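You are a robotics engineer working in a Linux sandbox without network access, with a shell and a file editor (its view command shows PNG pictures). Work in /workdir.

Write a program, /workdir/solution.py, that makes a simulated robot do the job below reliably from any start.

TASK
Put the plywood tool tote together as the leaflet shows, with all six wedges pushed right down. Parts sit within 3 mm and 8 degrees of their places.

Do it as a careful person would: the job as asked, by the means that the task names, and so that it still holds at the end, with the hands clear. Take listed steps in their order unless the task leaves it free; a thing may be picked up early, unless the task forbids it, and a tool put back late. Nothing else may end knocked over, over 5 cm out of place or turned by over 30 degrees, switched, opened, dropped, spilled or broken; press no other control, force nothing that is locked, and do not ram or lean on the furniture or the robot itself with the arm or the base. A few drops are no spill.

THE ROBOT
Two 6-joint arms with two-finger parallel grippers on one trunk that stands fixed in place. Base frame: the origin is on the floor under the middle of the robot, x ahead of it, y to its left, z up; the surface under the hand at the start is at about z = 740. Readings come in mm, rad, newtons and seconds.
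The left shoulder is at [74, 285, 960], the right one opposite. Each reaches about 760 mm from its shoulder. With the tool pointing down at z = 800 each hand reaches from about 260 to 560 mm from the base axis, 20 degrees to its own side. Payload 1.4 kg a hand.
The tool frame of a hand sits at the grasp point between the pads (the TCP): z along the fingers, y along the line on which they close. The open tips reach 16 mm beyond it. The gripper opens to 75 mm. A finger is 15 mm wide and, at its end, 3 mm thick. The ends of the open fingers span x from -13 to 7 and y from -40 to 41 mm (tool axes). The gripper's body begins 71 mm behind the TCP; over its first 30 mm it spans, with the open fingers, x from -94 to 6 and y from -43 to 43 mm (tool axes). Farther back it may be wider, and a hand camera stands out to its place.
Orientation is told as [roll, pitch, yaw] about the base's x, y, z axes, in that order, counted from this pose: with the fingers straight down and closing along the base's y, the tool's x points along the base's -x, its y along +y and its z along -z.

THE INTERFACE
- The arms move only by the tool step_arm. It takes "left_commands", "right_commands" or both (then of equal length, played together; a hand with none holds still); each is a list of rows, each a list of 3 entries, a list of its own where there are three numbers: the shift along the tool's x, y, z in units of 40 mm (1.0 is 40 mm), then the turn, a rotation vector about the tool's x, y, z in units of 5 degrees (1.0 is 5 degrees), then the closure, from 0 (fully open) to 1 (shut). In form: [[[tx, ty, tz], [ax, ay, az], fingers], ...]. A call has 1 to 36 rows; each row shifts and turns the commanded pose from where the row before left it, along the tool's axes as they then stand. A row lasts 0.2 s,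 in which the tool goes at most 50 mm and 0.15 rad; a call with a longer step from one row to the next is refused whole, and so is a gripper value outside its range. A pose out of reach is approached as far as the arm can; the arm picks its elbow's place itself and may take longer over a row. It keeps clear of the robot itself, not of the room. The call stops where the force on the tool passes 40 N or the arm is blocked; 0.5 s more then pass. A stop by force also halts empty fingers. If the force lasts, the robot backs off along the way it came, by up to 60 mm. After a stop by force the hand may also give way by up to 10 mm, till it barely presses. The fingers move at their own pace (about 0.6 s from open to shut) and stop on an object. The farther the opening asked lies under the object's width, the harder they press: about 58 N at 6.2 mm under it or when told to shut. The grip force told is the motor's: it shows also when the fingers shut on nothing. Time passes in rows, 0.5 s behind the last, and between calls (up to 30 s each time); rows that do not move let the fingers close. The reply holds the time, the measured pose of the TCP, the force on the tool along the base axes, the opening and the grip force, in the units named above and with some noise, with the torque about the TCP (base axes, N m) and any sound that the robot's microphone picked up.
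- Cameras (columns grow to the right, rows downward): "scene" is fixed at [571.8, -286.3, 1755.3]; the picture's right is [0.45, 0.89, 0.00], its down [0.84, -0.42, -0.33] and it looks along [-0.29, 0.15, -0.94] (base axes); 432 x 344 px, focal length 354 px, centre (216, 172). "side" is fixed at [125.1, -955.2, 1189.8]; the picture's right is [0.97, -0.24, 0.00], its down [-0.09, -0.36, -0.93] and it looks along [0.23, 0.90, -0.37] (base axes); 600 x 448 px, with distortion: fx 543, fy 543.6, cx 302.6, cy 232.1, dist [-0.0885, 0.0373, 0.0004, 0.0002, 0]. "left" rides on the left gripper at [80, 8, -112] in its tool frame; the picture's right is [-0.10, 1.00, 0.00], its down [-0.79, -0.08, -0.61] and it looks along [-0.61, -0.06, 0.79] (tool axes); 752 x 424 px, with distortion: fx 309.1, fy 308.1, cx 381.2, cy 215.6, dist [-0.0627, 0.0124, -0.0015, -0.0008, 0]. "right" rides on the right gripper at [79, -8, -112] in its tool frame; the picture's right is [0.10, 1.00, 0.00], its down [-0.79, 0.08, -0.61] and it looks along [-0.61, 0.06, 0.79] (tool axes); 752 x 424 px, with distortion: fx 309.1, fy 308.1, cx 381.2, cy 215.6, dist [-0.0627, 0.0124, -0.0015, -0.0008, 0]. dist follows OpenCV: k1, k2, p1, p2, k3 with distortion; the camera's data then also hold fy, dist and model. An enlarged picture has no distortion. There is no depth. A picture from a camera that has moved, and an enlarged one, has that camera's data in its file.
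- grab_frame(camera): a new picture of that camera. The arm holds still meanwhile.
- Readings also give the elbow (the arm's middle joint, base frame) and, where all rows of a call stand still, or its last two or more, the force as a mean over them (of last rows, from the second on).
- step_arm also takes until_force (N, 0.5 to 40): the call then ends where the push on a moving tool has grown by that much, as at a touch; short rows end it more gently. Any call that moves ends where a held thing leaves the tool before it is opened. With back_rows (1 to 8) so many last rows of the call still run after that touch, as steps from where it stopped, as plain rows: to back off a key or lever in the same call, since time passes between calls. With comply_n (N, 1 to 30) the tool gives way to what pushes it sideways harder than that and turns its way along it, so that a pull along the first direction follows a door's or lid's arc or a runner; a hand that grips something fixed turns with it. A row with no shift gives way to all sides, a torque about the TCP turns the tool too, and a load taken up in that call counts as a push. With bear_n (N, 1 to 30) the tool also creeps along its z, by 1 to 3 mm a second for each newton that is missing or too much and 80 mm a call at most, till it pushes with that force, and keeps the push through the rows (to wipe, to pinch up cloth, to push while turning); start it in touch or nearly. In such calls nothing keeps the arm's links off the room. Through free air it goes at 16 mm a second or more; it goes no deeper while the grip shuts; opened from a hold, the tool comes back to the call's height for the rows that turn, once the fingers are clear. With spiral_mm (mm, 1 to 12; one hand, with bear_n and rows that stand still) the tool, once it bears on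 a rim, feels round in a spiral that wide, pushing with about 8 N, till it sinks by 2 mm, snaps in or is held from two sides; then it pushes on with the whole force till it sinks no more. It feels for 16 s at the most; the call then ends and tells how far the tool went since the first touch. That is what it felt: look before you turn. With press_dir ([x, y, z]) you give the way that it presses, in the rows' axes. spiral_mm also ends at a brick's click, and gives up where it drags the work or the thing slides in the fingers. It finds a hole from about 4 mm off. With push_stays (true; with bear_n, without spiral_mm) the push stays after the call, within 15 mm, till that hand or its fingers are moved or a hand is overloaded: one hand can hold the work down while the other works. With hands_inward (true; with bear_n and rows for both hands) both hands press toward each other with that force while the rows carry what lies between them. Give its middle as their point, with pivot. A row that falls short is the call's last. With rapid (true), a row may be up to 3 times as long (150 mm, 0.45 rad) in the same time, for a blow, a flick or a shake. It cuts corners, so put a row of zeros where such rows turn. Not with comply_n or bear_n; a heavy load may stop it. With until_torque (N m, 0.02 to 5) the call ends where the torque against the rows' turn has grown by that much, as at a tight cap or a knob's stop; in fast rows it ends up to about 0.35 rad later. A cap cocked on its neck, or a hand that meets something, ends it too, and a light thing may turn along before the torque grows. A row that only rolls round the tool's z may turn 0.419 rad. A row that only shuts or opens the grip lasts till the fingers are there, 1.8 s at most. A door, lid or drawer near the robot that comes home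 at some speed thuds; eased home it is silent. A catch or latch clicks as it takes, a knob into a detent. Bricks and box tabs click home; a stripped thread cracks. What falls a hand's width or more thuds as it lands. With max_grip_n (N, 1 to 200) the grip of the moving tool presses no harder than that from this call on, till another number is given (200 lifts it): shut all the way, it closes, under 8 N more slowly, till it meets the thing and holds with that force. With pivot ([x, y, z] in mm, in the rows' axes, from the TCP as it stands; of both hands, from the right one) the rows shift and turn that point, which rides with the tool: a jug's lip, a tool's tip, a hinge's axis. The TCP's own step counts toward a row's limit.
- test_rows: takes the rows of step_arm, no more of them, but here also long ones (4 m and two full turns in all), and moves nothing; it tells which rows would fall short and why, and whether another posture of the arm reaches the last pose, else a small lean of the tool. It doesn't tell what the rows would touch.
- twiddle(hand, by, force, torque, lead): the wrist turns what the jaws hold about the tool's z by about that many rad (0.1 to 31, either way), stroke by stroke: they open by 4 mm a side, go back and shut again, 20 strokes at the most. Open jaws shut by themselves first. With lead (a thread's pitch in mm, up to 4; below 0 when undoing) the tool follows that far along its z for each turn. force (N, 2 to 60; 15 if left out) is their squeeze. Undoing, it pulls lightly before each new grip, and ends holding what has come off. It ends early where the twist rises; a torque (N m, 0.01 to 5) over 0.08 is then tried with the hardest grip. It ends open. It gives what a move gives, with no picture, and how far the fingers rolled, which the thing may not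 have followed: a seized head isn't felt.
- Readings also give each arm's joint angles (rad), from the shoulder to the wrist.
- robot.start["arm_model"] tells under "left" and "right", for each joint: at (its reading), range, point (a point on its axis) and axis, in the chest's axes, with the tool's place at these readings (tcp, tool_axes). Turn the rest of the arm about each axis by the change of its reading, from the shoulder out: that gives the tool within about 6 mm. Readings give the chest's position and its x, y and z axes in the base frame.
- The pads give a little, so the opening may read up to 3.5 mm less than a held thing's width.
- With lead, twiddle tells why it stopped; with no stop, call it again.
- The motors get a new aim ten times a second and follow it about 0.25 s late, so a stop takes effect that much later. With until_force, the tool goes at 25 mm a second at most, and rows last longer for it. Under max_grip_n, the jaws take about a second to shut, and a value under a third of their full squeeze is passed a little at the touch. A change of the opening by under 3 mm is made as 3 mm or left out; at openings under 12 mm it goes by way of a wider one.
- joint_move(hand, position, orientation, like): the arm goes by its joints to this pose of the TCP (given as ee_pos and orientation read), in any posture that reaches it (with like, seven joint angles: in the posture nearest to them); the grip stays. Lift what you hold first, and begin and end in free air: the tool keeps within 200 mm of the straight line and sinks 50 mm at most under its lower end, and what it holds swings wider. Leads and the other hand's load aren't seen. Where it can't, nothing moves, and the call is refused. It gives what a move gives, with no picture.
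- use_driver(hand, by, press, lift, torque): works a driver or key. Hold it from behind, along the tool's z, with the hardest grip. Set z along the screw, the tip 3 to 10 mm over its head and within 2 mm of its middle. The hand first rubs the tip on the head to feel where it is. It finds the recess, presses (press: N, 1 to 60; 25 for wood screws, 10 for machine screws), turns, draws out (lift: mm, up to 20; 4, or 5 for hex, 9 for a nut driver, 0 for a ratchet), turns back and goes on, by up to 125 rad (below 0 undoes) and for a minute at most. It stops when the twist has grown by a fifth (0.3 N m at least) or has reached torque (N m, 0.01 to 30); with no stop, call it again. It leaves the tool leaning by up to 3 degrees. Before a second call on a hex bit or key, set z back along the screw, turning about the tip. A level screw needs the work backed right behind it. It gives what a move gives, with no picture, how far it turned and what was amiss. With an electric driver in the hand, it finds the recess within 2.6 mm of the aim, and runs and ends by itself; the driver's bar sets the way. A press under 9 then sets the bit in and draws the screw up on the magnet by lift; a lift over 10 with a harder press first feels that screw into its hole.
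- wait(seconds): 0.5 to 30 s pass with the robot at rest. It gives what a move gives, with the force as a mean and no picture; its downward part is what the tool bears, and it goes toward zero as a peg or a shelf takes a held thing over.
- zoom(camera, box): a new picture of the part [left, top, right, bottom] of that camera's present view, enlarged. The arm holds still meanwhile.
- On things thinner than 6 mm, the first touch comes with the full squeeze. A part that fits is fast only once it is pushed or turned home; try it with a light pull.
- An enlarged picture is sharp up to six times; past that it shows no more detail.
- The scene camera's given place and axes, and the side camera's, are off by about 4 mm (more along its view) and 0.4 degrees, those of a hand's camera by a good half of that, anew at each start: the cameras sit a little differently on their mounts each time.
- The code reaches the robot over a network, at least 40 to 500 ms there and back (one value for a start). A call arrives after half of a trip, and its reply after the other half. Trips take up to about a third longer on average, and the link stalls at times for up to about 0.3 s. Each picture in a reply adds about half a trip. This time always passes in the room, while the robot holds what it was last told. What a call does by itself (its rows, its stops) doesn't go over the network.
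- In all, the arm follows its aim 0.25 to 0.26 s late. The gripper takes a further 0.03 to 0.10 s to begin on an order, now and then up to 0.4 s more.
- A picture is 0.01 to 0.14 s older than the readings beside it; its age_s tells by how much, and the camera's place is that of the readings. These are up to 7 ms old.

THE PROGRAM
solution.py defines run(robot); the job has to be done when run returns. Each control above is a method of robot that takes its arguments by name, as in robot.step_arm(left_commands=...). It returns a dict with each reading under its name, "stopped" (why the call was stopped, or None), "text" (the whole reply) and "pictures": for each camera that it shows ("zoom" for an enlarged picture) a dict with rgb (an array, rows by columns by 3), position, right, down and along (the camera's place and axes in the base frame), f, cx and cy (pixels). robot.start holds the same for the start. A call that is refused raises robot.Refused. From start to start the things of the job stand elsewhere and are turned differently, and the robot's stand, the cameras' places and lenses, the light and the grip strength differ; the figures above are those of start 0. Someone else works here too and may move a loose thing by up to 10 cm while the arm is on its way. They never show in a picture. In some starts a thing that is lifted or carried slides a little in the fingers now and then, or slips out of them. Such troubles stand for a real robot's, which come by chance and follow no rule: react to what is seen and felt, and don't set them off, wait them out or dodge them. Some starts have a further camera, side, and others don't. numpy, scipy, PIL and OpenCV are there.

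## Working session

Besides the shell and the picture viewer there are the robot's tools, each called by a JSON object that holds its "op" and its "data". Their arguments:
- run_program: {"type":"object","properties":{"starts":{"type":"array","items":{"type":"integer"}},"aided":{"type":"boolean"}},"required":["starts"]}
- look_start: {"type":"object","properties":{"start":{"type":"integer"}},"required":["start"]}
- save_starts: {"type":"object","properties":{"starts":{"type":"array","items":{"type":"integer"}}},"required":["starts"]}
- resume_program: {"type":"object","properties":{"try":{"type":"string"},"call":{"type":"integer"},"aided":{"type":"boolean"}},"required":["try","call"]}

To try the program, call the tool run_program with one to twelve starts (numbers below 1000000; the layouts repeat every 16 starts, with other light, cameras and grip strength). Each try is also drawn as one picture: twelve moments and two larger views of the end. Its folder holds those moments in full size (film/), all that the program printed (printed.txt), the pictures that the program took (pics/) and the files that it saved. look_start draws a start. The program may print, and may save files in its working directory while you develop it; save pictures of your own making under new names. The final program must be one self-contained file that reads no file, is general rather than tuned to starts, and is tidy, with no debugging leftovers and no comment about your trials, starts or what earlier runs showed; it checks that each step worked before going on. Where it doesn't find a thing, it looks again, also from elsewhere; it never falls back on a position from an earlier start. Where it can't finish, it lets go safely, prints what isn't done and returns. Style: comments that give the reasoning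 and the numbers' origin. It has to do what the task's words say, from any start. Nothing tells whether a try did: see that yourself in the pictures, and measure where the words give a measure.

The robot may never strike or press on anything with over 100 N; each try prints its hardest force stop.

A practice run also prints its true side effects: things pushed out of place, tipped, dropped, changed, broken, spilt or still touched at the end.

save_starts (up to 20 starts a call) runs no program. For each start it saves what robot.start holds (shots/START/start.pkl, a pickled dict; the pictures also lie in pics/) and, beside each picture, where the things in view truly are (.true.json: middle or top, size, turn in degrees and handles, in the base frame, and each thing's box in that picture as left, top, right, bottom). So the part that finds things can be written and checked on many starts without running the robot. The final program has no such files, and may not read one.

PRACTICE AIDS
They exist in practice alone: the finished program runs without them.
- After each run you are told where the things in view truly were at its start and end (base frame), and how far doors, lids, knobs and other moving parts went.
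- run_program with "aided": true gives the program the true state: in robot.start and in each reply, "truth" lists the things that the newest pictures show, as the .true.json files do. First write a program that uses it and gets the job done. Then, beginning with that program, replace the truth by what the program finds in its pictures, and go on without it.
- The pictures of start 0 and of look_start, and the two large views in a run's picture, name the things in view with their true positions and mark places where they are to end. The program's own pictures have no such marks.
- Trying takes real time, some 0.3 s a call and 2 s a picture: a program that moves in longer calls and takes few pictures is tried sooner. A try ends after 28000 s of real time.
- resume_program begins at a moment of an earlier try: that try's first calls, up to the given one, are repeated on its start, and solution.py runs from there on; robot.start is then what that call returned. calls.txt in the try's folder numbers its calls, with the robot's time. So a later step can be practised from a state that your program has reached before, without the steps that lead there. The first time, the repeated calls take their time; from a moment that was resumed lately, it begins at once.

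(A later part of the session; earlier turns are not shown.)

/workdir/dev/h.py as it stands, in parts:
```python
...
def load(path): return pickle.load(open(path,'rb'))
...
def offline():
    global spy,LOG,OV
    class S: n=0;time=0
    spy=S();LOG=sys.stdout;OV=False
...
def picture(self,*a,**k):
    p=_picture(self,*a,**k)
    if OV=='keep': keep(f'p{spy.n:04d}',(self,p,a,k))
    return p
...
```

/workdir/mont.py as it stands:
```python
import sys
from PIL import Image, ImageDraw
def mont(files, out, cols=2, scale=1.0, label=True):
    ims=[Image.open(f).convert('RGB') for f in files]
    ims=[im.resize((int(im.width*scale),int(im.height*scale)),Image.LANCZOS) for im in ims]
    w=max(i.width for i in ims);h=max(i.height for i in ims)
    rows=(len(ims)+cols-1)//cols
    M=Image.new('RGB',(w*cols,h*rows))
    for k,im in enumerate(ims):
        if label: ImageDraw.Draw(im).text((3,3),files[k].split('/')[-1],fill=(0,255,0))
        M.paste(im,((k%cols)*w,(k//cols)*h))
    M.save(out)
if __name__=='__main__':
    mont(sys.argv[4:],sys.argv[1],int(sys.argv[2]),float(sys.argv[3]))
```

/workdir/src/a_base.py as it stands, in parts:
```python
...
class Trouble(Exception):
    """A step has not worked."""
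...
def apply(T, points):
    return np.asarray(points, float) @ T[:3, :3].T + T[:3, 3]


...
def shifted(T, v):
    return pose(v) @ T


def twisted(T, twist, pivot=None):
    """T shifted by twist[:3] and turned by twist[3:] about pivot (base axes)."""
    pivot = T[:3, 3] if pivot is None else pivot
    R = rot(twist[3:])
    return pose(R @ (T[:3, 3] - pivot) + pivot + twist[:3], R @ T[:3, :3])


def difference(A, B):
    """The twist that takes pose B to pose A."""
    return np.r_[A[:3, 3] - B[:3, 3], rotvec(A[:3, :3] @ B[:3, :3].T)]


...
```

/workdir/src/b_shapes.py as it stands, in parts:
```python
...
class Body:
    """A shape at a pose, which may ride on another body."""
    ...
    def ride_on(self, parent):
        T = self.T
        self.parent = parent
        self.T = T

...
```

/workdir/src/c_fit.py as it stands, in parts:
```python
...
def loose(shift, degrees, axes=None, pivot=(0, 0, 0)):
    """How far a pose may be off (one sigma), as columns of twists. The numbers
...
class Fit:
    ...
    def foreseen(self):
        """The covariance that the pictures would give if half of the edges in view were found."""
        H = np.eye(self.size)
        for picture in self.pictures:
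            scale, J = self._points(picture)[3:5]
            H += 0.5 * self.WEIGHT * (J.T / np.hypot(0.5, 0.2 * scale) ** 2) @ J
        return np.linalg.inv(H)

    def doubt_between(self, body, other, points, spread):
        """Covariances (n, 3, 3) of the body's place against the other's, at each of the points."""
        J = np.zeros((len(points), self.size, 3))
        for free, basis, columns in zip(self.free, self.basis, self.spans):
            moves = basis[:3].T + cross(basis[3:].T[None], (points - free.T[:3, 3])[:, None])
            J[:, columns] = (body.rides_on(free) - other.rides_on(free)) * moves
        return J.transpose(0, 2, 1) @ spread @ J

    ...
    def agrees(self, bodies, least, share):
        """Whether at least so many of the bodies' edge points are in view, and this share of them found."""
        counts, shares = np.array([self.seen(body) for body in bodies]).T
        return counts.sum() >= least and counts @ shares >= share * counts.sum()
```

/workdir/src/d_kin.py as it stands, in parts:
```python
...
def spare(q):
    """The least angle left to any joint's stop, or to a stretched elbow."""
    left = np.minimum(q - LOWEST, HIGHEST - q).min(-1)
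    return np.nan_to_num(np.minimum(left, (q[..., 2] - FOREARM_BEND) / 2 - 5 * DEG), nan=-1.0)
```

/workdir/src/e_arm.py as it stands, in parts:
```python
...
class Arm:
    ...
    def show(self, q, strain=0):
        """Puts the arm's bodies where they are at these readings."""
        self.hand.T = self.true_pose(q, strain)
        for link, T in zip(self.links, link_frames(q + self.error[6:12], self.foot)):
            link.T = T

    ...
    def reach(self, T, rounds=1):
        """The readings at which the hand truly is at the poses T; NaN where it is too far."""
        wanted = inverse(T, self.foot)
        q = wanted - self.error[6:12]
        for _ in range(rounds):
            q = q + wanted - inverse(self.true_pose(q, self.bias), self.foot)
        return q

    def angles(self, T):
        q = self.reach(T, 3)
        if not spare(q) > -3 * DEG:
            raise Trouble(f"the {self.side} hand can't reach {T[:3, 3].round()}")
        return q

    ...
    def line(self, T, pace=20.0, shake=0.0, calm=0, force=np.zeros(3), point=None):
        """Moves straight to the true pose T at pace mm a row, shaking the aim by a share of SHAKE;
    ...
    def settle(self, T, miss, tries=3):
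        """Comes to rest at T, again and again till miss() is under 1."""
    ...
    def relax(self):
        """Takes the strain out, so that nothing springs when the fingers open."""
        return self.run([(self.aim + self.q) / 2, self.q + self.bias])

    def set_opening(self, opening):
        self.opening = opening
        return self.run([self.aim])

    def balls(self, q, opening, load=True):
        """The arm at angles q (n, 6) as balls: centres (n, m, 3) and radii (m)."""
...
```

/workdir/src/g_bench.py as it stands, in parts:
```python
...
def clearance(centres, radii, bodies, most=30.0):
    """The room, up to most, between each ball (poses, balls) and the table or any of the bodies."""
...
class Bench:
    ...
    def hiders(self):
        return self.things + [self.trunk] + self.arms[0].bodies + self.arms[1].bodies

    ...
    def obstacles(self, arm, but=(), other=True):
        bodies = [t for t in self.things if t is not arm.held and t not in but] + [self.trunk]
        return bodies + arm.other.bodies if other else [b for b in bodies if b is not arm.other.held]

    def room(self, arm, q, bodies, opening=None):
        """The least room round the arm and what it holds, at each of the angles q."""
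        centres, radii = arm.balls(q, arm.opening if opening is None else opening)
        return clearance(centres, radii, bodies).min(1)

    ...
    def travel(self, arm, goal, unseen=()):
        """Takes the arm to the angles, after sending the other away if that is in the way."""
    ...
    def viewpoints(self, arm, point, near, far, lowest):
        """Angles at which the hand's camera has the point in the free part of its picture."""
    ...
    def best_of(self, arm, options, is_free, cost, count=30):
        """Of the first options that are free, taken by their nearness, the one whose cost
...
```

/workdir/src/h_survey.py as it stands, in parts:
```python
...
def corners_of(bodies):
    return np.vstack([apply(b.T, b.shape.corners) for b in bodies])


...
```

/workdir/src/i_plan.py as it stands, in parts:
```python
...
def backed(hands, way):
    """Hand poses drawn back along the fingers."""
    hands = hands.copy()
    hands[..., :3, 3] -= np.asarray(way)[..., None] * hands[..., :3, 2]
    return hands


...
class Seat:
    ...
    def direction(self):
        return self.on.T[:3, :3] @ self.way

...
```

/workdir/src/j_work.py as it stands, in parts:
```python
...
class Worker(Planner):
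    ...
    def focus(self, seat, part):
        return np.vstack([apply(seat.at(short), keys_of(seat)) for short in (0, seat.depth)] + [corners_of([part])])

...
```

```bash
cd /workdir; sed -n '/CHECKPOINT/,$p' runs/016_start2/log.txt | cut -c1-200 | head -90
```

```text
[  19   28.5] CHECKPOINT 19
[  19   28.5] ===== end [104.5   0.    0. ] part [517. 424. 749.] left 1.7 left 0 ask 0.0 lean 40 w 9.0
[  20   30.6]       ran 1 lag [-0.18  0.19  0.48  0.07 -0.45  0.14] F [0.8, 0.7, 0.7]
[  21   35.1]       ran 18 lag [ 0.43 -0.82 -0.09 -0.65  0.3   0.83] F [0.7, -0.6, -0.2]
[  22   35.1]   fit 0022_4 l 0.2s left:[-3.8,2.4,-4.8][0.6,1.1,-0.7] | flo155/80 end109/93
[  23   38.1]       ran 7 lag [-0.26  0.4  -0.81  0.23 -0.03 -0.06] F [-0.5, -1.5, -0.3]
[  24   38.1]   fit 0024_5 l 0.1s  | flo113/82 end125/78
[  25   42.4]       ran 14 lag [-0.11  0.24 -0.34  0.19 -0.04  0.05] F [-1.5, -0.2, 0.4]
[  26   42.4]   fit 0026_6 l 0.1s left:[0.2,0.3,1.4][0.1,0.0,0.1] | flo50/84 end133/59
[  26   42.4] take miss 1.91 [-0.21  2.99 -1.97  0.48 -0.12 -0.52]
[  27   45.7]       ran 8 lag [-0.03 -0.16  0.15 -0.27  0.01 -0.06] F [0.3, 0.0, -0.6]
[  28   45.7]   fit 0028_7 l 0.1s  | flo49/88 end74/80
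[  28   45.7] take miss 0.71 [ 1.38 -0.39  0.5  -0.75  0.13  0.07]
[  29   47.6]       ran 1 lag [-0.07 -0.16  0.11 -0.21  0.45 -0.09] F [-0.7, -0.4, 0.8]
[  29   47.6] gap 8.7
[  30   49.9]       ran 7 lag [-0.06 -0.61 -1.02  0.38 -0.3  -0.16] F [0.3, -0.2, -1.3]
[  31   49.9]   fit 0031_8 l 0.1s holde:[0.3,1.3,0.0][0.0,0.0,0.1] end:[0.0,-0.7,0.7][-0.2,-0.2,-0.3] | flo62/77 end65/52
[  32   53.3]       ran 9 lag [-0.27 -0.72  0.57  0.58 -0.16 -0.67] F [1.1, 1.0, 1.0]
[  33   56.5]       ran 11 lag [-0.18  0.2   0.53 -1.42  0.62 -0.24] F [-0.2, 0.0, 0.0]
[  33   56.5] doubts 1.9206990324396287 1.3503741675230239
[  35   56.5]   fit 0035_9 ls 0.3s rest:[2.5,0.7,0.0][0.0,0.0,0.5] holde:[-1.3,-0.0,0.0][0.0,0.0,0.2] left:[1.4,0.4,1.4][0.0,-0.1,0.1] end:[1.7,0.0,1.8][-0.2,-0.1,-1.4] | flo323/93 end69/78
[  35   56.5]    at [58.6 57.2] [[0.0, -1.6, -3.3], [0.0, -1.6, -2.6]] [ 0.7  0.6 -1.2] bias [0. 0. 0. 0. 0. 0.]
[  36   60.9]       ran 9 lag [-0.05  0.33 -0.28 -0.06 -0.12  0.09] F [-0.6, 0.5, -0.4]
[  37   63.3]       ran 8 lag [ 0.    0.37 -0.15 -0.25 -0.2   0.05] F [0.3, -0.1, 0.4]
[  38   65.8]       ran 8 lag [-0.05  0.28 -0.1  -0.02 -0.07 -0.11] F [-1.1, 0.2, -0.4]
[  40   65.8]   fit 0040_0 ls 0.2s end:[1.3,-0.3,0.4][0.0,-0.5,-0.1] | flo256/93 end75/64
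[  40   65.8]    at [44.3 44. ] [[0.0, 2.1, -0.7], [-0.0, 2.1, -1.3]] [-0.6 -0.1 -0.2] bias [-0.03  0.28 -0.13 -0.07 -0.1  -0.03]
[  41   69.5]       ran 8 lag [-0.1   0.19  0.06  0.3  -0.13 -0.05] F [-0.2, 0.1, 1.3]
[  42   72.0]       ran 8 lag [-0.07  0.24 -0.16  0.89 -0.21  0.06] F [-1.2, 0.6, -0.4]
[  43   74.5]       ran 8 lag [-0.13  0.15  0.18  0.72  0.01 -0.09] F [0.6, -0.3, 0.7]
[  45   74.5]   fit 0045_1 ls 0.2s  | flo255/93 end76/74
[  45   74.5]    at [43.8 43.5] [[0.0, 2.9, -1.1], [0.0, 2.9, -1.7]] [-0.5 -0.2 -0.3] bias [-0.1   0.2   0.02  0.62 -0.07 -0.04]
[  46   78.4]       ran 8 lag [-0.14  0.25 -0.28  1.71 -0.05 -0.09] F [0.6, -0.1, 0.9]
[  47   80.8]       ran 8 lag [-0.21  0.16  0.19  1.27  0.12 -0.06] F [0.6, -0.8, 0.2]
[  48   83.3]       ran 8 lag [-0.17  0.14  0.31  1.33  0.11 -0.08] F [0.3, 0.0, 0.6]
[  50   83.3]   fit 0050_2 ls 0.2s  | flo253/94 end82/80
[  50   83.3]    at [43.3 42.8] [[-0.0, 2.7, -1.6], [0.0, 2.7, -2.0]] [-0.4 -0.3 -0.5] bias [-0.17  0.17  0.16  1.28  0.07 -0.07]
[  51   87.2]       ran 8 lag [-0.71  0.71  0.21  2.12 -1.65 -0.73] F [0.1, 2.0, 0.4]
[  53   87.2]   fit 0053_3 ls 0.2s floor:[-0.1,-3.1,0.0][0.0,0.0,0.3] | flo215/94 end83/81
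[  53   87.2]    at [34.5 34.3] [[0.0, 1.4, -1.5], [-0.0, 1.3, -1.9]] [-0.3 -0.2 -0.1] bias [-0.17  0.17  0.16  1.28  0.07 -0.07]
[  54   91.0]       ran 8 lag [ 0.19  0.26  0.16  1.68  0.65 -0.03] F [-0.1, 0.0, 0.8]
[  55   93.5]       ran 8 lag [ 0.22  0.25  0.3   1.65  0.76 -0.  ] F [0.8, 0.0, 0.6]
[  56   95.9]       ran 8 lag [ 0.12  0.21  0.6   1.33  0.8  -0.14] F [-1.6, 0.5, 1.5]
[  58   95.9]   fit 0058_4 ls 0.2s end:[0.5,-0.9,0.4][-0.1,-0.2,-0.0] | flo248/94 end81/74
[  58   95.9]    at [42.4 42.1] [[0.0, 2.3, -1.8], [-0.0, 2.3, -2.3]] [-0.4  0.2 -0.3] bias [ 0.11  0.23  0.4   1.42  0.68 -0.08]
[  59   99.9]       ran 8 lag [ 0.04  0.26  0.48  1.94  0.7  -0.03] F [0.1, -1.0, 1.4]
[  60  102.4]       ran 8 lag [ 0.01  0.39  0.3   2.05  0.75 -0.09] F [-0.2, 0.1, 0.5]
[  61  104.8]       ran 8 lag [-0.13  0.48  0.21  1.97  0.61 -0.03] F [-1.4, 0.8, 0.8]
[  63  104.8]   fit 0063_5 ls 0.2s left:[0.1,-1.3,0.3][0.1,0.0,-0.1] end:[0.4,-1.2,0.4][0.1,-0.1,-0.2] | flo263/93 end85/76
[  63  104.8]    at [45.3 45.5] [[-0.0, 2.5, -1.6], [-0.0, 2.5, -2.3]] [-0.6 -0.1  0.2] bias [-0.05  0.4   0.29  1.5   0.67 -0.06]
[  64  108.8]       ran 8 lag [-0.05  0.49  0.31  1.94  0.43 -0.08] F [-0.9, 1.1, 1.6]
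[  65  111.3]       ran 8 lag [-0.11  0.6   0.11  2.25  0.39  0.07] F [-1.2, -0.3, 0.8]
[  66  113.7]       ran 8 lag [-0.03  0.55  0.61  1.46 -0.07  0.11] F [1.5, -0.7, 1.3]
[  68  113.7]   fit 0068_6 ls 0.2s  | flo264/95 end84/73
[  68  113.7]    at [45.4 45.7] [[0.0, 2.9, -1.9], [-0.0, 2.9, -2.5]] [-0.6 -0.3  0.4] bias [-0.08  0.54  0.38  1.5   0.21  0.06]
[  69  117.7]       ran 9 lag [-0.61  1.07  0.4   2.21 -1.74 -0.53] F [-0.5, 1.5, 1.4]
[  71  117.7]   fit 0071_7 ls 0.2s floor:[-0.2,-1.5,0.0][0.0,0.0,0.1] | flo213/93 end84/64
[  71  117.7]    at [34.4 34.9] [[0.0, 1.4, -1.9], [0.0, 1.4, -2.5]] [-0.5 -0.3  0.4] bias [-0.08  0.54  0.38  1.5   0.21  0.06]
[  72  121.5]       ran 8 lag [ 0.19  0.75  0.29  2.07  0.79 -0.1 ] F [0.8, -1.0, 1.1]
[  73  124.0]       ran 8 lag [ 0.08  0.77  0.33  2.08  1.19 -0.22] F [-1.0, -0.8, 1.3]
[  74  126.4]       ran 8 lag [ 0.06  0.76  0.41  2.03  1.16 -0.05] F [0.0, -0.4, 1.2]
[  76  126.4]   fit 0076_8 ls 0.2s  | flo244/96 end82/78
[  76  126.4]    at [41.9 41.8] [[-0.0, 3.1, -2.0], [-0.0, 3.1, -2.3]] [-0.3  0.2 -0.1] bias [ 0.06  0.73  0.36  1.5   1.   -0.08]
[  77  130.2]       ran 8 lag [0.21 0.75 0.3  2.24 0.9  0.15] F [-1.0, -0.5, 1.9]
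[  78  132.9]       ran 8 lag [0.17 0.75 0.37 2.15 0.91 0.11] F [1.2, -1.5, 0.7]
[  79  135.3]       ran 8 lag [-0.05  0.75  0.42  2.05  0.99 -0.09] F [0.8, -0.6, 2.9]
[  81  135.3]   fit 0081_9 ls 0.2s left:[-0.2,-1.3,-0.2][-0.0,-0.0,-0.1] end:[-0.2,-1.3,-0.2][0.0,0.0,-0.2] | flo262/94 end85/74
[  81  135.3]    at [45.2 45.2] [[0.0, 3.5, -1.2], [-0.0, 3.5, -1.9]] [-0.6 -0.  -0. ] bias [ 0.04  0.75  0.37  1.5   0.97 -0.01]
[  82  139.1]       ran 8 lag [-0.09  0.73  0.36  2.21  0.93  0.07] F [-0.3, -0.3, 0.6]
[  83  141.6]       ran 8 lag [-0.05  0.75  0.39  2.09  0.58  0.06] F [0.5, 0.2, 1.0]
[  84  144.0]       ran 8 lag [-0.16  0.75  0.34  2.13  0.31  0.04] F [-1.6, -1.1, 0.8]
[  86  144.0]   fit 0086_0 ls 0.2s  | flo262/94 end85/75
[  86  144.0]    at [46.5 46.9] [[-0.0, 3.4, -1.1], [-0.0, 3.4, -1.8]] [-0.7 -0.3  0.4] bias [-0.11  0.75  0.35  1.5   0.54  0.04]
[  87  148.1]       ran 9 lag [-0.56  1.21  0.21  2.65 -1.6  -0.29] F [0.2, 0.4, 1.8]
[  89  148.1]   fit 0089_1 ls 0.2s end:[0.4,0.9,0.4][-0.0,-0.4,0.1] | flo212/94 end85/73
[  89  148.1]    at [33.4 34.5] [[0.0, 1.2, -1.0], [0.0, 1.2, -2.1]] [-1.  -0.3  1. ] bias [-0.11  0.75  0.35  1.5   0.54  0.04]
[  90  152.2]       ran 9 lag [0.2  0.9  0.18 2.28 0.89 0.07] F [0.2, -0.3, 1.0]
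[  91  154.6]       ran 8 lag [ 0.1   0.9   0.1   2.35  1.21 -0.16] F [0.2, -0.1, 0.9]
[  92  157.1]       ran 8 lag [ 0.12  0.8   0.35  2.    0.91 -0.1 ] F [-1.2, -1.2, 2.2]
[  94  157.1]   fit 0094_2 ls 0.2s  | flo251/94 end84/81
[  94  157.1]    at [43.2 43.1] [[0.0, 3.5, -1.5], [0.0, 3.5, -2.3]] [-0.7 -0.  -0.1] bias [ 0.09  0.83  0.26  1.5   0.94 -0.07]
[  95  160.9]       ran 8 lag [ 0.08  0.8   0.47  1.99  0.95 -0.08] F [1.0, 0.0, 2.2]
[  96  163.3]       ran 8 lag [-0.05  0.8   0.38  2.29  1.04 -0.14] F [-1.2, 0.2, 1.9]
[  97  165.8]       ran 8 lag [-0.08  0.79  0.32  2.47  0.96 -0.14] F [-0.5, 0.3, 1.5]
[  99  165.8]   fit 0099_3 ls 0.2s  | flo258/94 end84/74
[  99  165.8]    at [44.2 44.3] [[0.0, 4.0, -1.2], [0.0, 4.0, -2.1]] [-0.9 -0.   0.1] bias [-0.03  0.8   0.34  1.5   0.98 -0.12]
[ 100  169.6]       ran 8 lag [-0.01  0.78  0.28  2.38  0.75 -0.06] F [-0.7, 0.8, 1.1]
[ 101  172.1]       ran 8 lag [ 0.07  0.75  0.52  1.95  0.33 -0.04] F [0.4, 0.2, 1.0]
[ 102  174.6]       ran 8 lag [-0.14  0.81  0.34  2.31  0.57 -0.29] F [0.0, -0.7, 1.2]
[ 104  174.6]   fit 0104_4 ls 0.2s  | flo262/95 end84/73
```

```bash
cd /workdir; tail -22 runs/016_start2/log.txt | cut -c1-200 | head -8; python3 mont.py tmp/m1.png 1 1.25 runs/016_start2/o0035_9.jpg runs/016_start2/o0107*.jpg
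```

```text
[  99  165.8]    at [44.2 44.3] [[0.0, 4.0, -1.2], [0.0, 4.0, -2.1]] [-0.9 -0.   0.1] bias [-0.03  0.8   0.34  1.5   0.98 -0.12]
[ 100  169.6]       ran 8 lag [-0.01  0.78  0.28  2.38  0.75 -0.06] F [-0.7, 0.8, 1.1]
[ 101  172.1]       ran 8 lag [ 0.07  0.75  0.52  1.95  0.33 -0.04] F [0.4, 0.2, 1.0]
[ 102  174.6]       ran 8 lag [-0.14  0.81  0.34  2.31  0.57 -0.29] F [0.0, -0.7, 1.2]
[ 104  174.6]   fit 0104_4 ls 0.2s  | flo262/95 end84/73
[ 104  174.6]    at [45.5 45.4] [[0.0, 3.4, -1.3], [0.0, 3.4, -2.0]] [-0.6 -0.1 -0. ] bias [-0.07  0.79  0.37  1.5   0.6  -0.18]
[ 105  178.5]       ran 9 lag [-0.73  1.27  0.22  2.64 -1.61 -0.57] F [0.4, 1.8, 2.1]
[ 107  178.5]   fit 0107_5 ls 0.2s  | flo213/93 end84/75
```

View /workdir/tmp/m1.png

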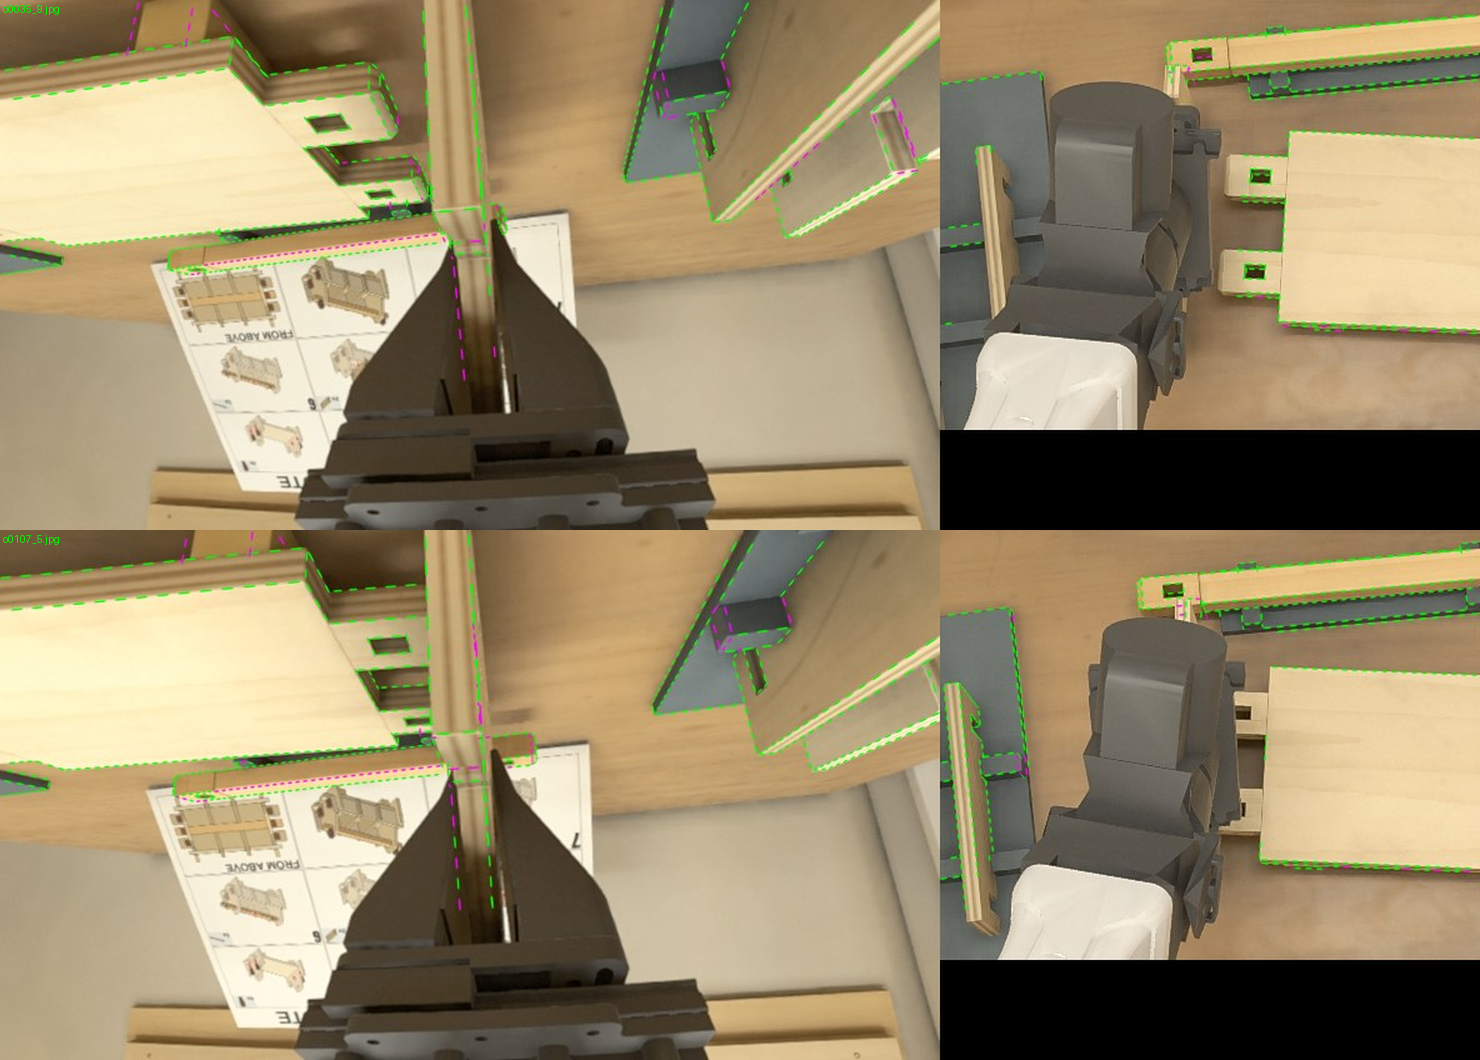

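```bash
cd /workdir; grep " at \[" runs/016_start2/log.txt | tail -1; cd dev; cat > t13.py <<'E'
from h import *
offline()
b,pics,free,tries,k=load('../runs/016_start2/f0035_9.pkl')
arm=b.arms[0];other=arm.other;seat=b.steps[0][0];part=arm.held
points=b.focus(seat,part);print(points.mean(0))
qs=b.viewpoints(other,points.mean(0),200,340,15);print(len(qs))
bodies=b.obstacles(other)
r=b.room(other,qs,bodies);print((r>25).sum())
c=clearance(*other.balls(qs,75),arm.bodies,60).min(1);print((c>55).sum(),((c>55)&(r>25)).sum(),np.percentile(c,[10,50,90]))
E
python3 t13.py
```

```text
[ 107  178.5]    at [35.5 36.7] [[0.0, 1.7, -1.1], [-0.0, 1.7, -1.9]] [-0.8 -0.3  1.2] bias [-0.07  0.79  0.37  1.5   0.6  -0.18]
[539.45 203.69 815.46]
231
73
29 27 [-27.79   8.79  60.  ]
```

```bash
cd /workdir; ls runs/016_start2/pics | head -60 | tr '\n' ' '; python3 mont.py tmp/m1.png 2 1.2 runs/016_start2/o0024_5.jpg runs/016_start2/o0026_6.jpg runs/016_start2/o0028_7.jpg runs/016_start2/o0031_8.jpg
```

```text
000_left.json 000_left.png 000_right.json 000_right.png 000_scene.json 000_scene.png 000_side.json 000_side.png 004_scene.json 004_scene.png 005_zoom.json 005_zoom.png 006_zoom.json 006_zoom.png 007_zoom.json 007_zoom.png 008_zoom.json 008_zoom.png 009_zoom.json 009_zoom.png 010_zoom.json 010_zoom.png 012_zoom.json 012_zoom.png 013_zoom.json 013_zoom.png 014_zoom.json 014_zoom.png 015_zoom.json 015_zoom.png 016_zoom.json 016_zoom.png 017_zoom.json 017_zoom.png 020_left.json 020_left.png 023_right.json 023_right.png 027_left.json 027_left.png 029_left.json 029_left.png 032_left.json 032_left.png 034_left.json 034_left.png 038_left.json 038_left.png 042_left.json 042_left.png 043_zoom.json 043_zoom.png 048_left.json 048_left.png 050_zoom.json 050_zoom.png 055_left.json 055_left.png 056_zoom.json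 056_zoom.png 
```

View /workdir/tmp/m1.png

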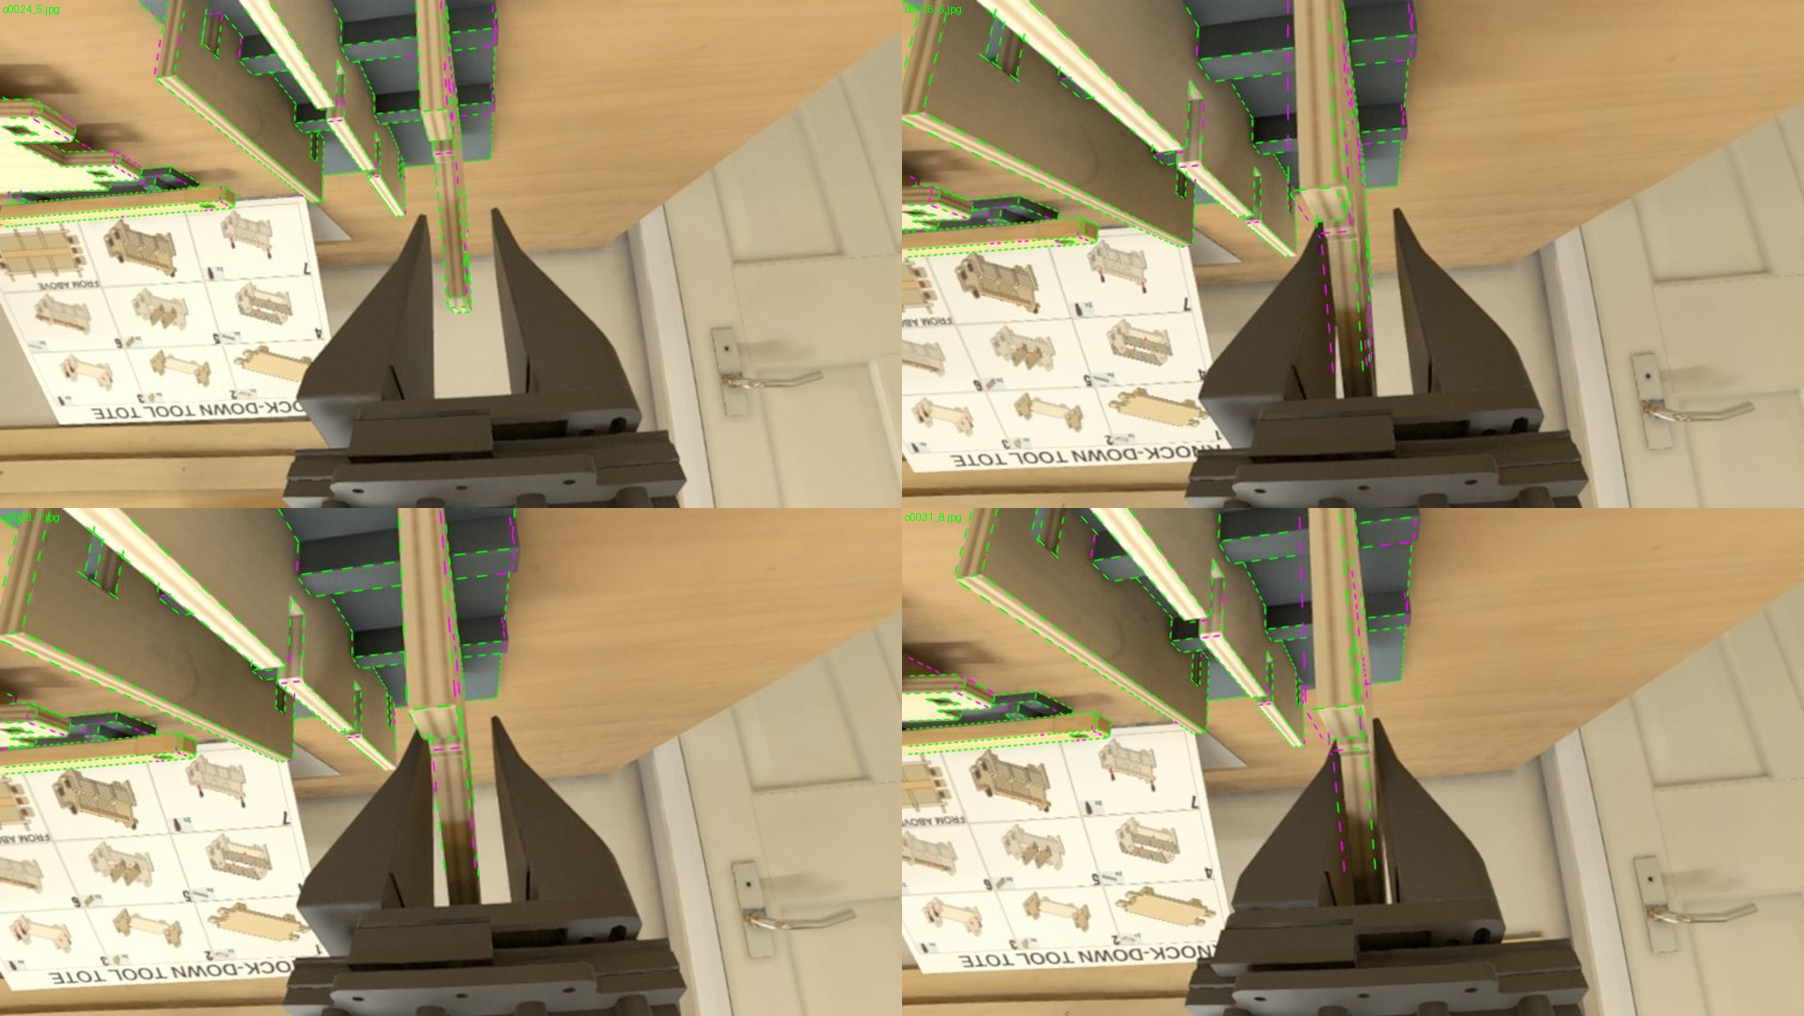

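```bash
cd /workdir; cat > src/j_work.py <<'E'
# ---------------------------------------------------------------------------
# Taking a part and setting it in
# ---------------------------------------------------------------------------

# The points of a part that have to meet their openings, and the mm left to go when they do.
KEYS = {END: [(-TENON_Y, 0, 30), (TENON_Y, 0, 30)], WEDGE: [(0, 0, -SHANK)], SIDE: [(-END_X, 0, 0), (END_X, 0, 0)],
        DIVIDER: [(-SIDE_Y, 0, 0), (SIDE_Y, 0, 0)], BAR: [(138, 0, 0)]}
GATES = {END: [38], WEDGE: [SHANK], SIDE: [54, 27], DIVIDER: [54, 27], BAR: [247, 38]}


def keys_of(seat):
    keys = np.array(KEYS[seat.shape], float)
    return keys * np.sign(seat.local[:3, 0] @ seat.way) if seat.shape is BAR else keys


def offsets(part, seat, up=0.0):
    """How far the part's key points lie short of their seat, and how they lie beside the way there."""
    gaps = apply(seat.at(), keys_of(seat)) + up * Z - apply(part.T, keys_of(seat))
    short = gaps @ seat.direction()
    return short, gaps - np.outer(short, seat.direction())


class Worker(Planner):
    def in_hand(self, arm, slip):
        """How a held part may lie between the pads: it slides by slip mm and swings about the fingertips."""
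        tips = apply(arm.hand.T, FINGERTIP * Z) - arm.held.T[:3, 3]
        return loose((slip, 0.4, slip), (0.8, 1.5 * slip, 1.0), arm.hand.T, tips)

    def sight(self, arm, part):
        """Places the hand and a part that it is about to take."""
        pictures = [self.picture(arm.camera)]
        if part.shape is WEDGE:
            pictures.append(self.picture(arm.camera, corners_of([part]), 30))
        play = ((0.6, 0.4, 0), (0.7, 0.7, 2)) if part.shape is WEDGE else ((0.4, 0.2, 0), (0.1, 0, 0.2))
        fit = self.fit(pictures, {part: loose(*play, part.T)} if part.parent else {}, 3)
        if not fit.agrees([part], 15, 0.45):
            raise Trouble(f"the {part.name} is not where it was")

    def take(self, arm, part, grasp):
        def hand(back=0.0):
            return backed(part.T @ grasp["T"], back)

        def slip():
            return inv(hand()) @ arm.hand.T

        def miss():
            return np.abs((apply(slip(), FINGERTIP * Z) - FINGERTIP * Z) / (2.0, 1.5, 2.5)).max()

        arm.opening = grasp["width"] + GAPE
        self.travel(arm, arm.angles(hand(grasp["depth"] + HOVER)))
        self.sight(arm, part)
        self.must(arm.line(hand(grasp["depth"] + 3), 15, 1.0, 3))
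        self.sight(arm, part)
        for _ in range(2):
            self.must(arm.settle(hand(), miss))
            self.sight(arm, part)
            say("take miss", round(miss(), 2), difference(slip(), np.eye(4)) / SHIFT_TURN)
            if miss() < 1.2:
                break
        # The pads square the part up between them; what is off within their plane stays.
        off = difference(slip(), np.eye(4)) * (1, 0, 1, 0, 1, 0)
        arm.set_opening(0)
        say("gap", arm.gap)
        if not -4.5 < arm.gap - grasp["width"] < 1.5:
            raise Trouble(f"the fingers have missed the {part.name}")
        part.parent, part.local, part.home = arm.hand, inv(grasp["T"] @ twisted(np.eye(4), off)), None
        arm.held = part
        self.must(arm.line(shifted(arm.hand.T, 32 * Z), 6, 0.6))
        self.watch(arm, [], 1.0)

    def must(self, stopped):
        if stopped:
            raise Trouble(stopped)

    def views(self, arm, eyes, points, get):
        pictures = [get(arm.camera)] + [get(eye, points, 35) for eye in eyes]
        if arm.held.shape is WEDGE:
            pictures.append(get(arm.camera, corners_of([arm.held]), 25))
        return pictures

    def watch(self, arm, eyes, slip=0.6, points=None):
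        """Places the held part and what is round it, by the hand's own camera and the other eyes."""
        part, pictures = arm.held, self.views(arm, eyes, points, self.picture)
        before = part.local
        self.fit(pictures, {part: self.in_hand(arm, slip)}, 3)
        # The part has few edges beside all else, so it gets a search of its own.
        part.local = before
        Fit(pictures, [part], self.hiders(), {part: self.in_hand(arm, slip)}, 4)
        return self.fit(pictures, {part: self.in_hand(arm, 0.3) / 2}, 1)

    def focus(self, seat, part):
        return np.vstack([apply(seat.at(short), keys_of(seat)) for short in (0, seat.depth)] + [corners_of([part])])

    def footholds(self, arm):
        """Angles that have the shut fingertips just over the floor, between its feet."""
        count = 2500
        azimuth, lean, spin, x, y = self.random.uniform((-np.pi, 0, -np.pi, -55, -40), (np.pi, 55 * DEG, np.pi, 55, 40), (count, 5)).T
        T = np.tile(np.eye(4), (count, 1, 1))
        T[:, :3, :3] = Rotation.from_euler("ZYZ", np.c_[azimuth, np.pi - lean, spin]).as_matrix()
        T[:, :3, 3] = apply(self.floor.T, np.c_[x, y, np.full(count, DECK_Z + 18)])
        q = arm.reach(backed(T, FINGERTIP))
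        return q[spare(q) > 10 * DEG]

    def helper_for(self, arm, seat):
        """Brings the other hand to where its camera best shows how the held part lines up. For an end
        it also holds the floor down, which is too light to stay put. Returns the further cameras to use."""
        part, other = arm.held, arm.other
        points, across = self.focus(seat, part), np.eye(3) - 0.7 * np.outer(seat.direction(), seat.direction())

        def doubt():
            fit = self.fit(self.views(arm, [other.camera], points, self.imagined), {part: self.in_hand(arm, 2)}, 0)
            spreads = fit.doubt_between(part, seat.on, apply(part.T, keys_of(seat)), fit.foreseen())
            return np.sqrt(np.linalg.eigvalsh(across @ spreads @ across).max())

        def is_free(qs):
            centres, radii = other.balls(qs, other.opening)
            apart = clearance(centres + 100 * Z, radii, ghosts, 60).min(1)
            return (clearance(centres, radii, bodies).min(1) > (12 if part.shape is END else 25)) & (apart > 40)

        if part.shape is WEDGE:
            return []
        ghosts = []
        for q in (arm.angles(seat.at(seat.left) @ inv(part.local)), arm.q):
            arm.show(q)
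            ghosts += [Body("", body.shape, shifted(body.T, 100 * Z)) for body in arm.bodies + [part]]
        arm.show(arm.q, arm.aim - arm.q)
        bodies = self.obstacles(other)
        other.set_opening(0 if part.shape is END else 75)
        options = self.footholds(other) if part.shape is END else self.viewpoints(other, points.mean(0), 220, 460, 15)
        q = self.best_of(other, options, is_free, lambda: 8 * doubt(), 20)
        if q is None:
            say("no helper")
            return [self.scene]
        self.travel(other, q)
        self.fit([self.picture(other.camera)], tries=3)
        say("doubt with other", doubt())
        if part.shape is END:
            height = apply(inv(self.floor.T), apply(other.hand.T, FINGERTIP * Z))[2] - DECK_Z
            down = shifted(other.hand.T, -height * Z)
            self.must(other.line(down, 6))
            self.must(other.line(down, force=-14 * Z, shake=0.5, calm=3))
            other.busy = True
        return [other.camera]

    def insert(self, arm, seat):
        part = arm.held
        up = 4.0 * (part.shape is END)      # an end is lined up clear of the table, where nothing drags it

        def hand(short, up=0.0):
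            return shifted(seat.at(short), up * Z) @ inv(part.local)

        def miss():
            beside = offsets(part, seat, up)[1] * (1, 1, 0.5 if up else 1)
            return norm(beside, axis=1).max() / (1.1 if part.shape is not BAR else 1.6)

        def look(slip=0.6):
            self.watch(arm, eyes, slip, self.focus(seat, part))
            short, beside = offsets(part, seat)
            say("   at", short.round(1), (beside @ seat.on.T[:3, :3]).round(1).tolist(),
                (difference(part.T, seat.at())[3:] @ seat.on.T[:3, :3] / DEG).round(1), "bias", (arm.bias / DEG).round(2))
            return short.max()

        def push(short, newtons, pace=4):
            point = apply(seat.at(short), keys_of(seat)).mean(0)
            self.must(arm.line(hand(short), pace, 0.8, 3, newtons * seat.direction() - 0.7 * Z * bool(up), point))

        self.travel(arm, arm.angles(hand(seat.depth + 20, 2 * up)))
        arm.busy = True
        eyes = self.helper_for(arm, seat)
        look(2)
        for gate in (g for g in GATES[part.shape] if g > seat.left + 5):
            for attempt in range(4):
                for _ in range(3 if gate == seat.depth or part.shape is BAR else attempt > 0):
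                    self.must(arm.settle(hand(gate + 6, up), miss))
                    look()
                    if miss() < 1:
                        break
                if up:
                    self.must(arm.line(hand(gate + 5), 3, 0.8))
                push(max(gate - 16, seat.left), 1.5)
                if look() < gate - 6:
                    break
            else:
                raise Trouble(f"the {part.name} doesn't go in")
        for newtons in {WEDGE: (8, 16, 26), BAR: (0, 0, 0), END: (3, 5, 7)}.get(part.shape, (4, 8, 14)):
            push(seat.left, newtons * (seat.left == 0))
            if look() < seat.left + 0.8:
                break
        arm.relax()
        look()
        return eyes

    def let_go(self, arm, seat, grasp, eyes):
        part, other = arm.held, arm.other
        part.ride_on(seat.on)
        arm.held = None
        arm.set_opening(grasp["width"] + GAPE)
        self.must(arm.line(backed(arm.hand.T, grasp["depth"] + 15), 10, 0.5))
        arm.busy = False
        points = self.focus(seat, part)
        pictures = [self.picture(arm.camera)] + [self.picture(eye, points, 35) for eye in eyes + [arm.camera] * (part.shape is WEDGE)]
        self.fit(pictures, {part: loose(1, 1, part.T)}, 3)
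        short, beside = offsets(part, seat)
        say("   left at", short.round(1), (beside @ seat.on.T[:3, :3]).round(1).tolist(),
            (difference(part.T, seat.at())[3:] @ seat.on.T[:3, :3] / DEG).round(1))
        part.home = seat.local
        if other.busy:
            other.relax()
            other.line(shifted(other.hand.T, 25 * Z), 8)
            other.busy = False
E
cat > dev/cfg.py <<'E'
OV='keep'
PARTS=3
VERBOSE=True
RESUME='/workdir/runs/016_start2/ck_19.pkl'
E
cat runs/016_start2/calls.txt | sed -n 15,24p
```

```text
15 19.0 s zoom
16 23.2 s step_arm
17 23.6 s grab_frame
18 28.5 s step_arm
19 28.8 s grab_frame
20 30.6 s step_arm
21 35.1 s step_arm
22 35.4 s grab_frame
23 38.1 s step_arm
24 38.4 s grab_frame
```

{"op": "resume_program", "data": {"try": "016_start2", "call": 19}}

```text
start 2: the program ran to its end; ended at 125 s after 56 calls; force stops 0; side effects: tote floor is still touched; tote end0 is still touched; picture: runs/017_start2/film.png
truly, at the start (base frame, mm): tote floor middle [516.0, 42.0, 758.0], turned -99.0 degrees; handle bar middle [644.0, 66.0, 767.0], turned -91.0 degrees; tote end middle [517.0, 422.0, 824.0], turned 1.0 degrees; tote side middle [518.0, 367.0, 776.0], turned 1.0 degrees; tote divider middle [520.0, 312.0, 776.0], turned 1.0 degrees; tote end middle [514.0, -370.0, 824.0], turned -1.0 degrees; tote side middle [515.0, -315.0, 776.0], turned -1.0 degrees; tote divider middle [515.0, -260.0, 776.0], turned -1.0 degrees; wedge middle [370.0, 145.0, 770.0], turned -90.0 degrees; wedge middle [336.0, 127.0, 763.0], turned 123.0 degrees; wedge middle [370.0, 53.0, 770.0], turned -90.0 degrees; wedge middle [370.0, 7.0, 770.0], turned -90.0 degrees; wedge middle [404.0, -19.0, 763.0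], turned -177.0 degrees; wedge middle [403.0, -108.0, 763.0], turned -58.0 degrees; wedge block middle [370.0, 30.0, 754.0], turned -90.0 degrees; left panel holder middle [518.0, 367.0, 752.0], turned -89.0 degrees
truly, at the end (base frame, mm): tote floor middle [516.0, 42.0, 758.0], turned -98.0 degrees; handle bar middle [644.0, 66.0, 767.0], turned -91.0 degrees; tote end middle [537.0, 182.0, 818.0], turned -8.0 degrees; tote side middle [518.0, 367.0, 776.0], turned 1.0 degrees; tote divider middle [520.0, 312.0, 776.0], turned 1.0 degrees; tote end middle [514.0, -370.0, 824.0], turned -1.0 degrees; tote side middle [515.0, -315.0, 776.0], turned -1.0 degrees; tote divider middle [515.0, -260.0, 776.0], turned -1.0 degrees; wedge middle [370.0, 145.0, 770.0], turned -90.0 degrees; wedge middle [336.0, 127.0, 763.0], turned 123.0 degrees; wedge middle [370.0, 53.0, 770.0], turned -90.0 degrees; wedge middle [370.0, 7.0, 770.0], turned -90.0 degrees; wedge middle [404.0, -19.0, 763.0], turned -177.0 degrees; wedge middle [403.0, -108.0, 763.0], turned -58.0 degrees; wedge block middle [370.0, 30.0, 754.0], turned -90.0 degrees; handle rest middle [644.0, 66.0, 749.0], turned -91.0 degrees
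lib.Trouble: the end doesn't go in
```

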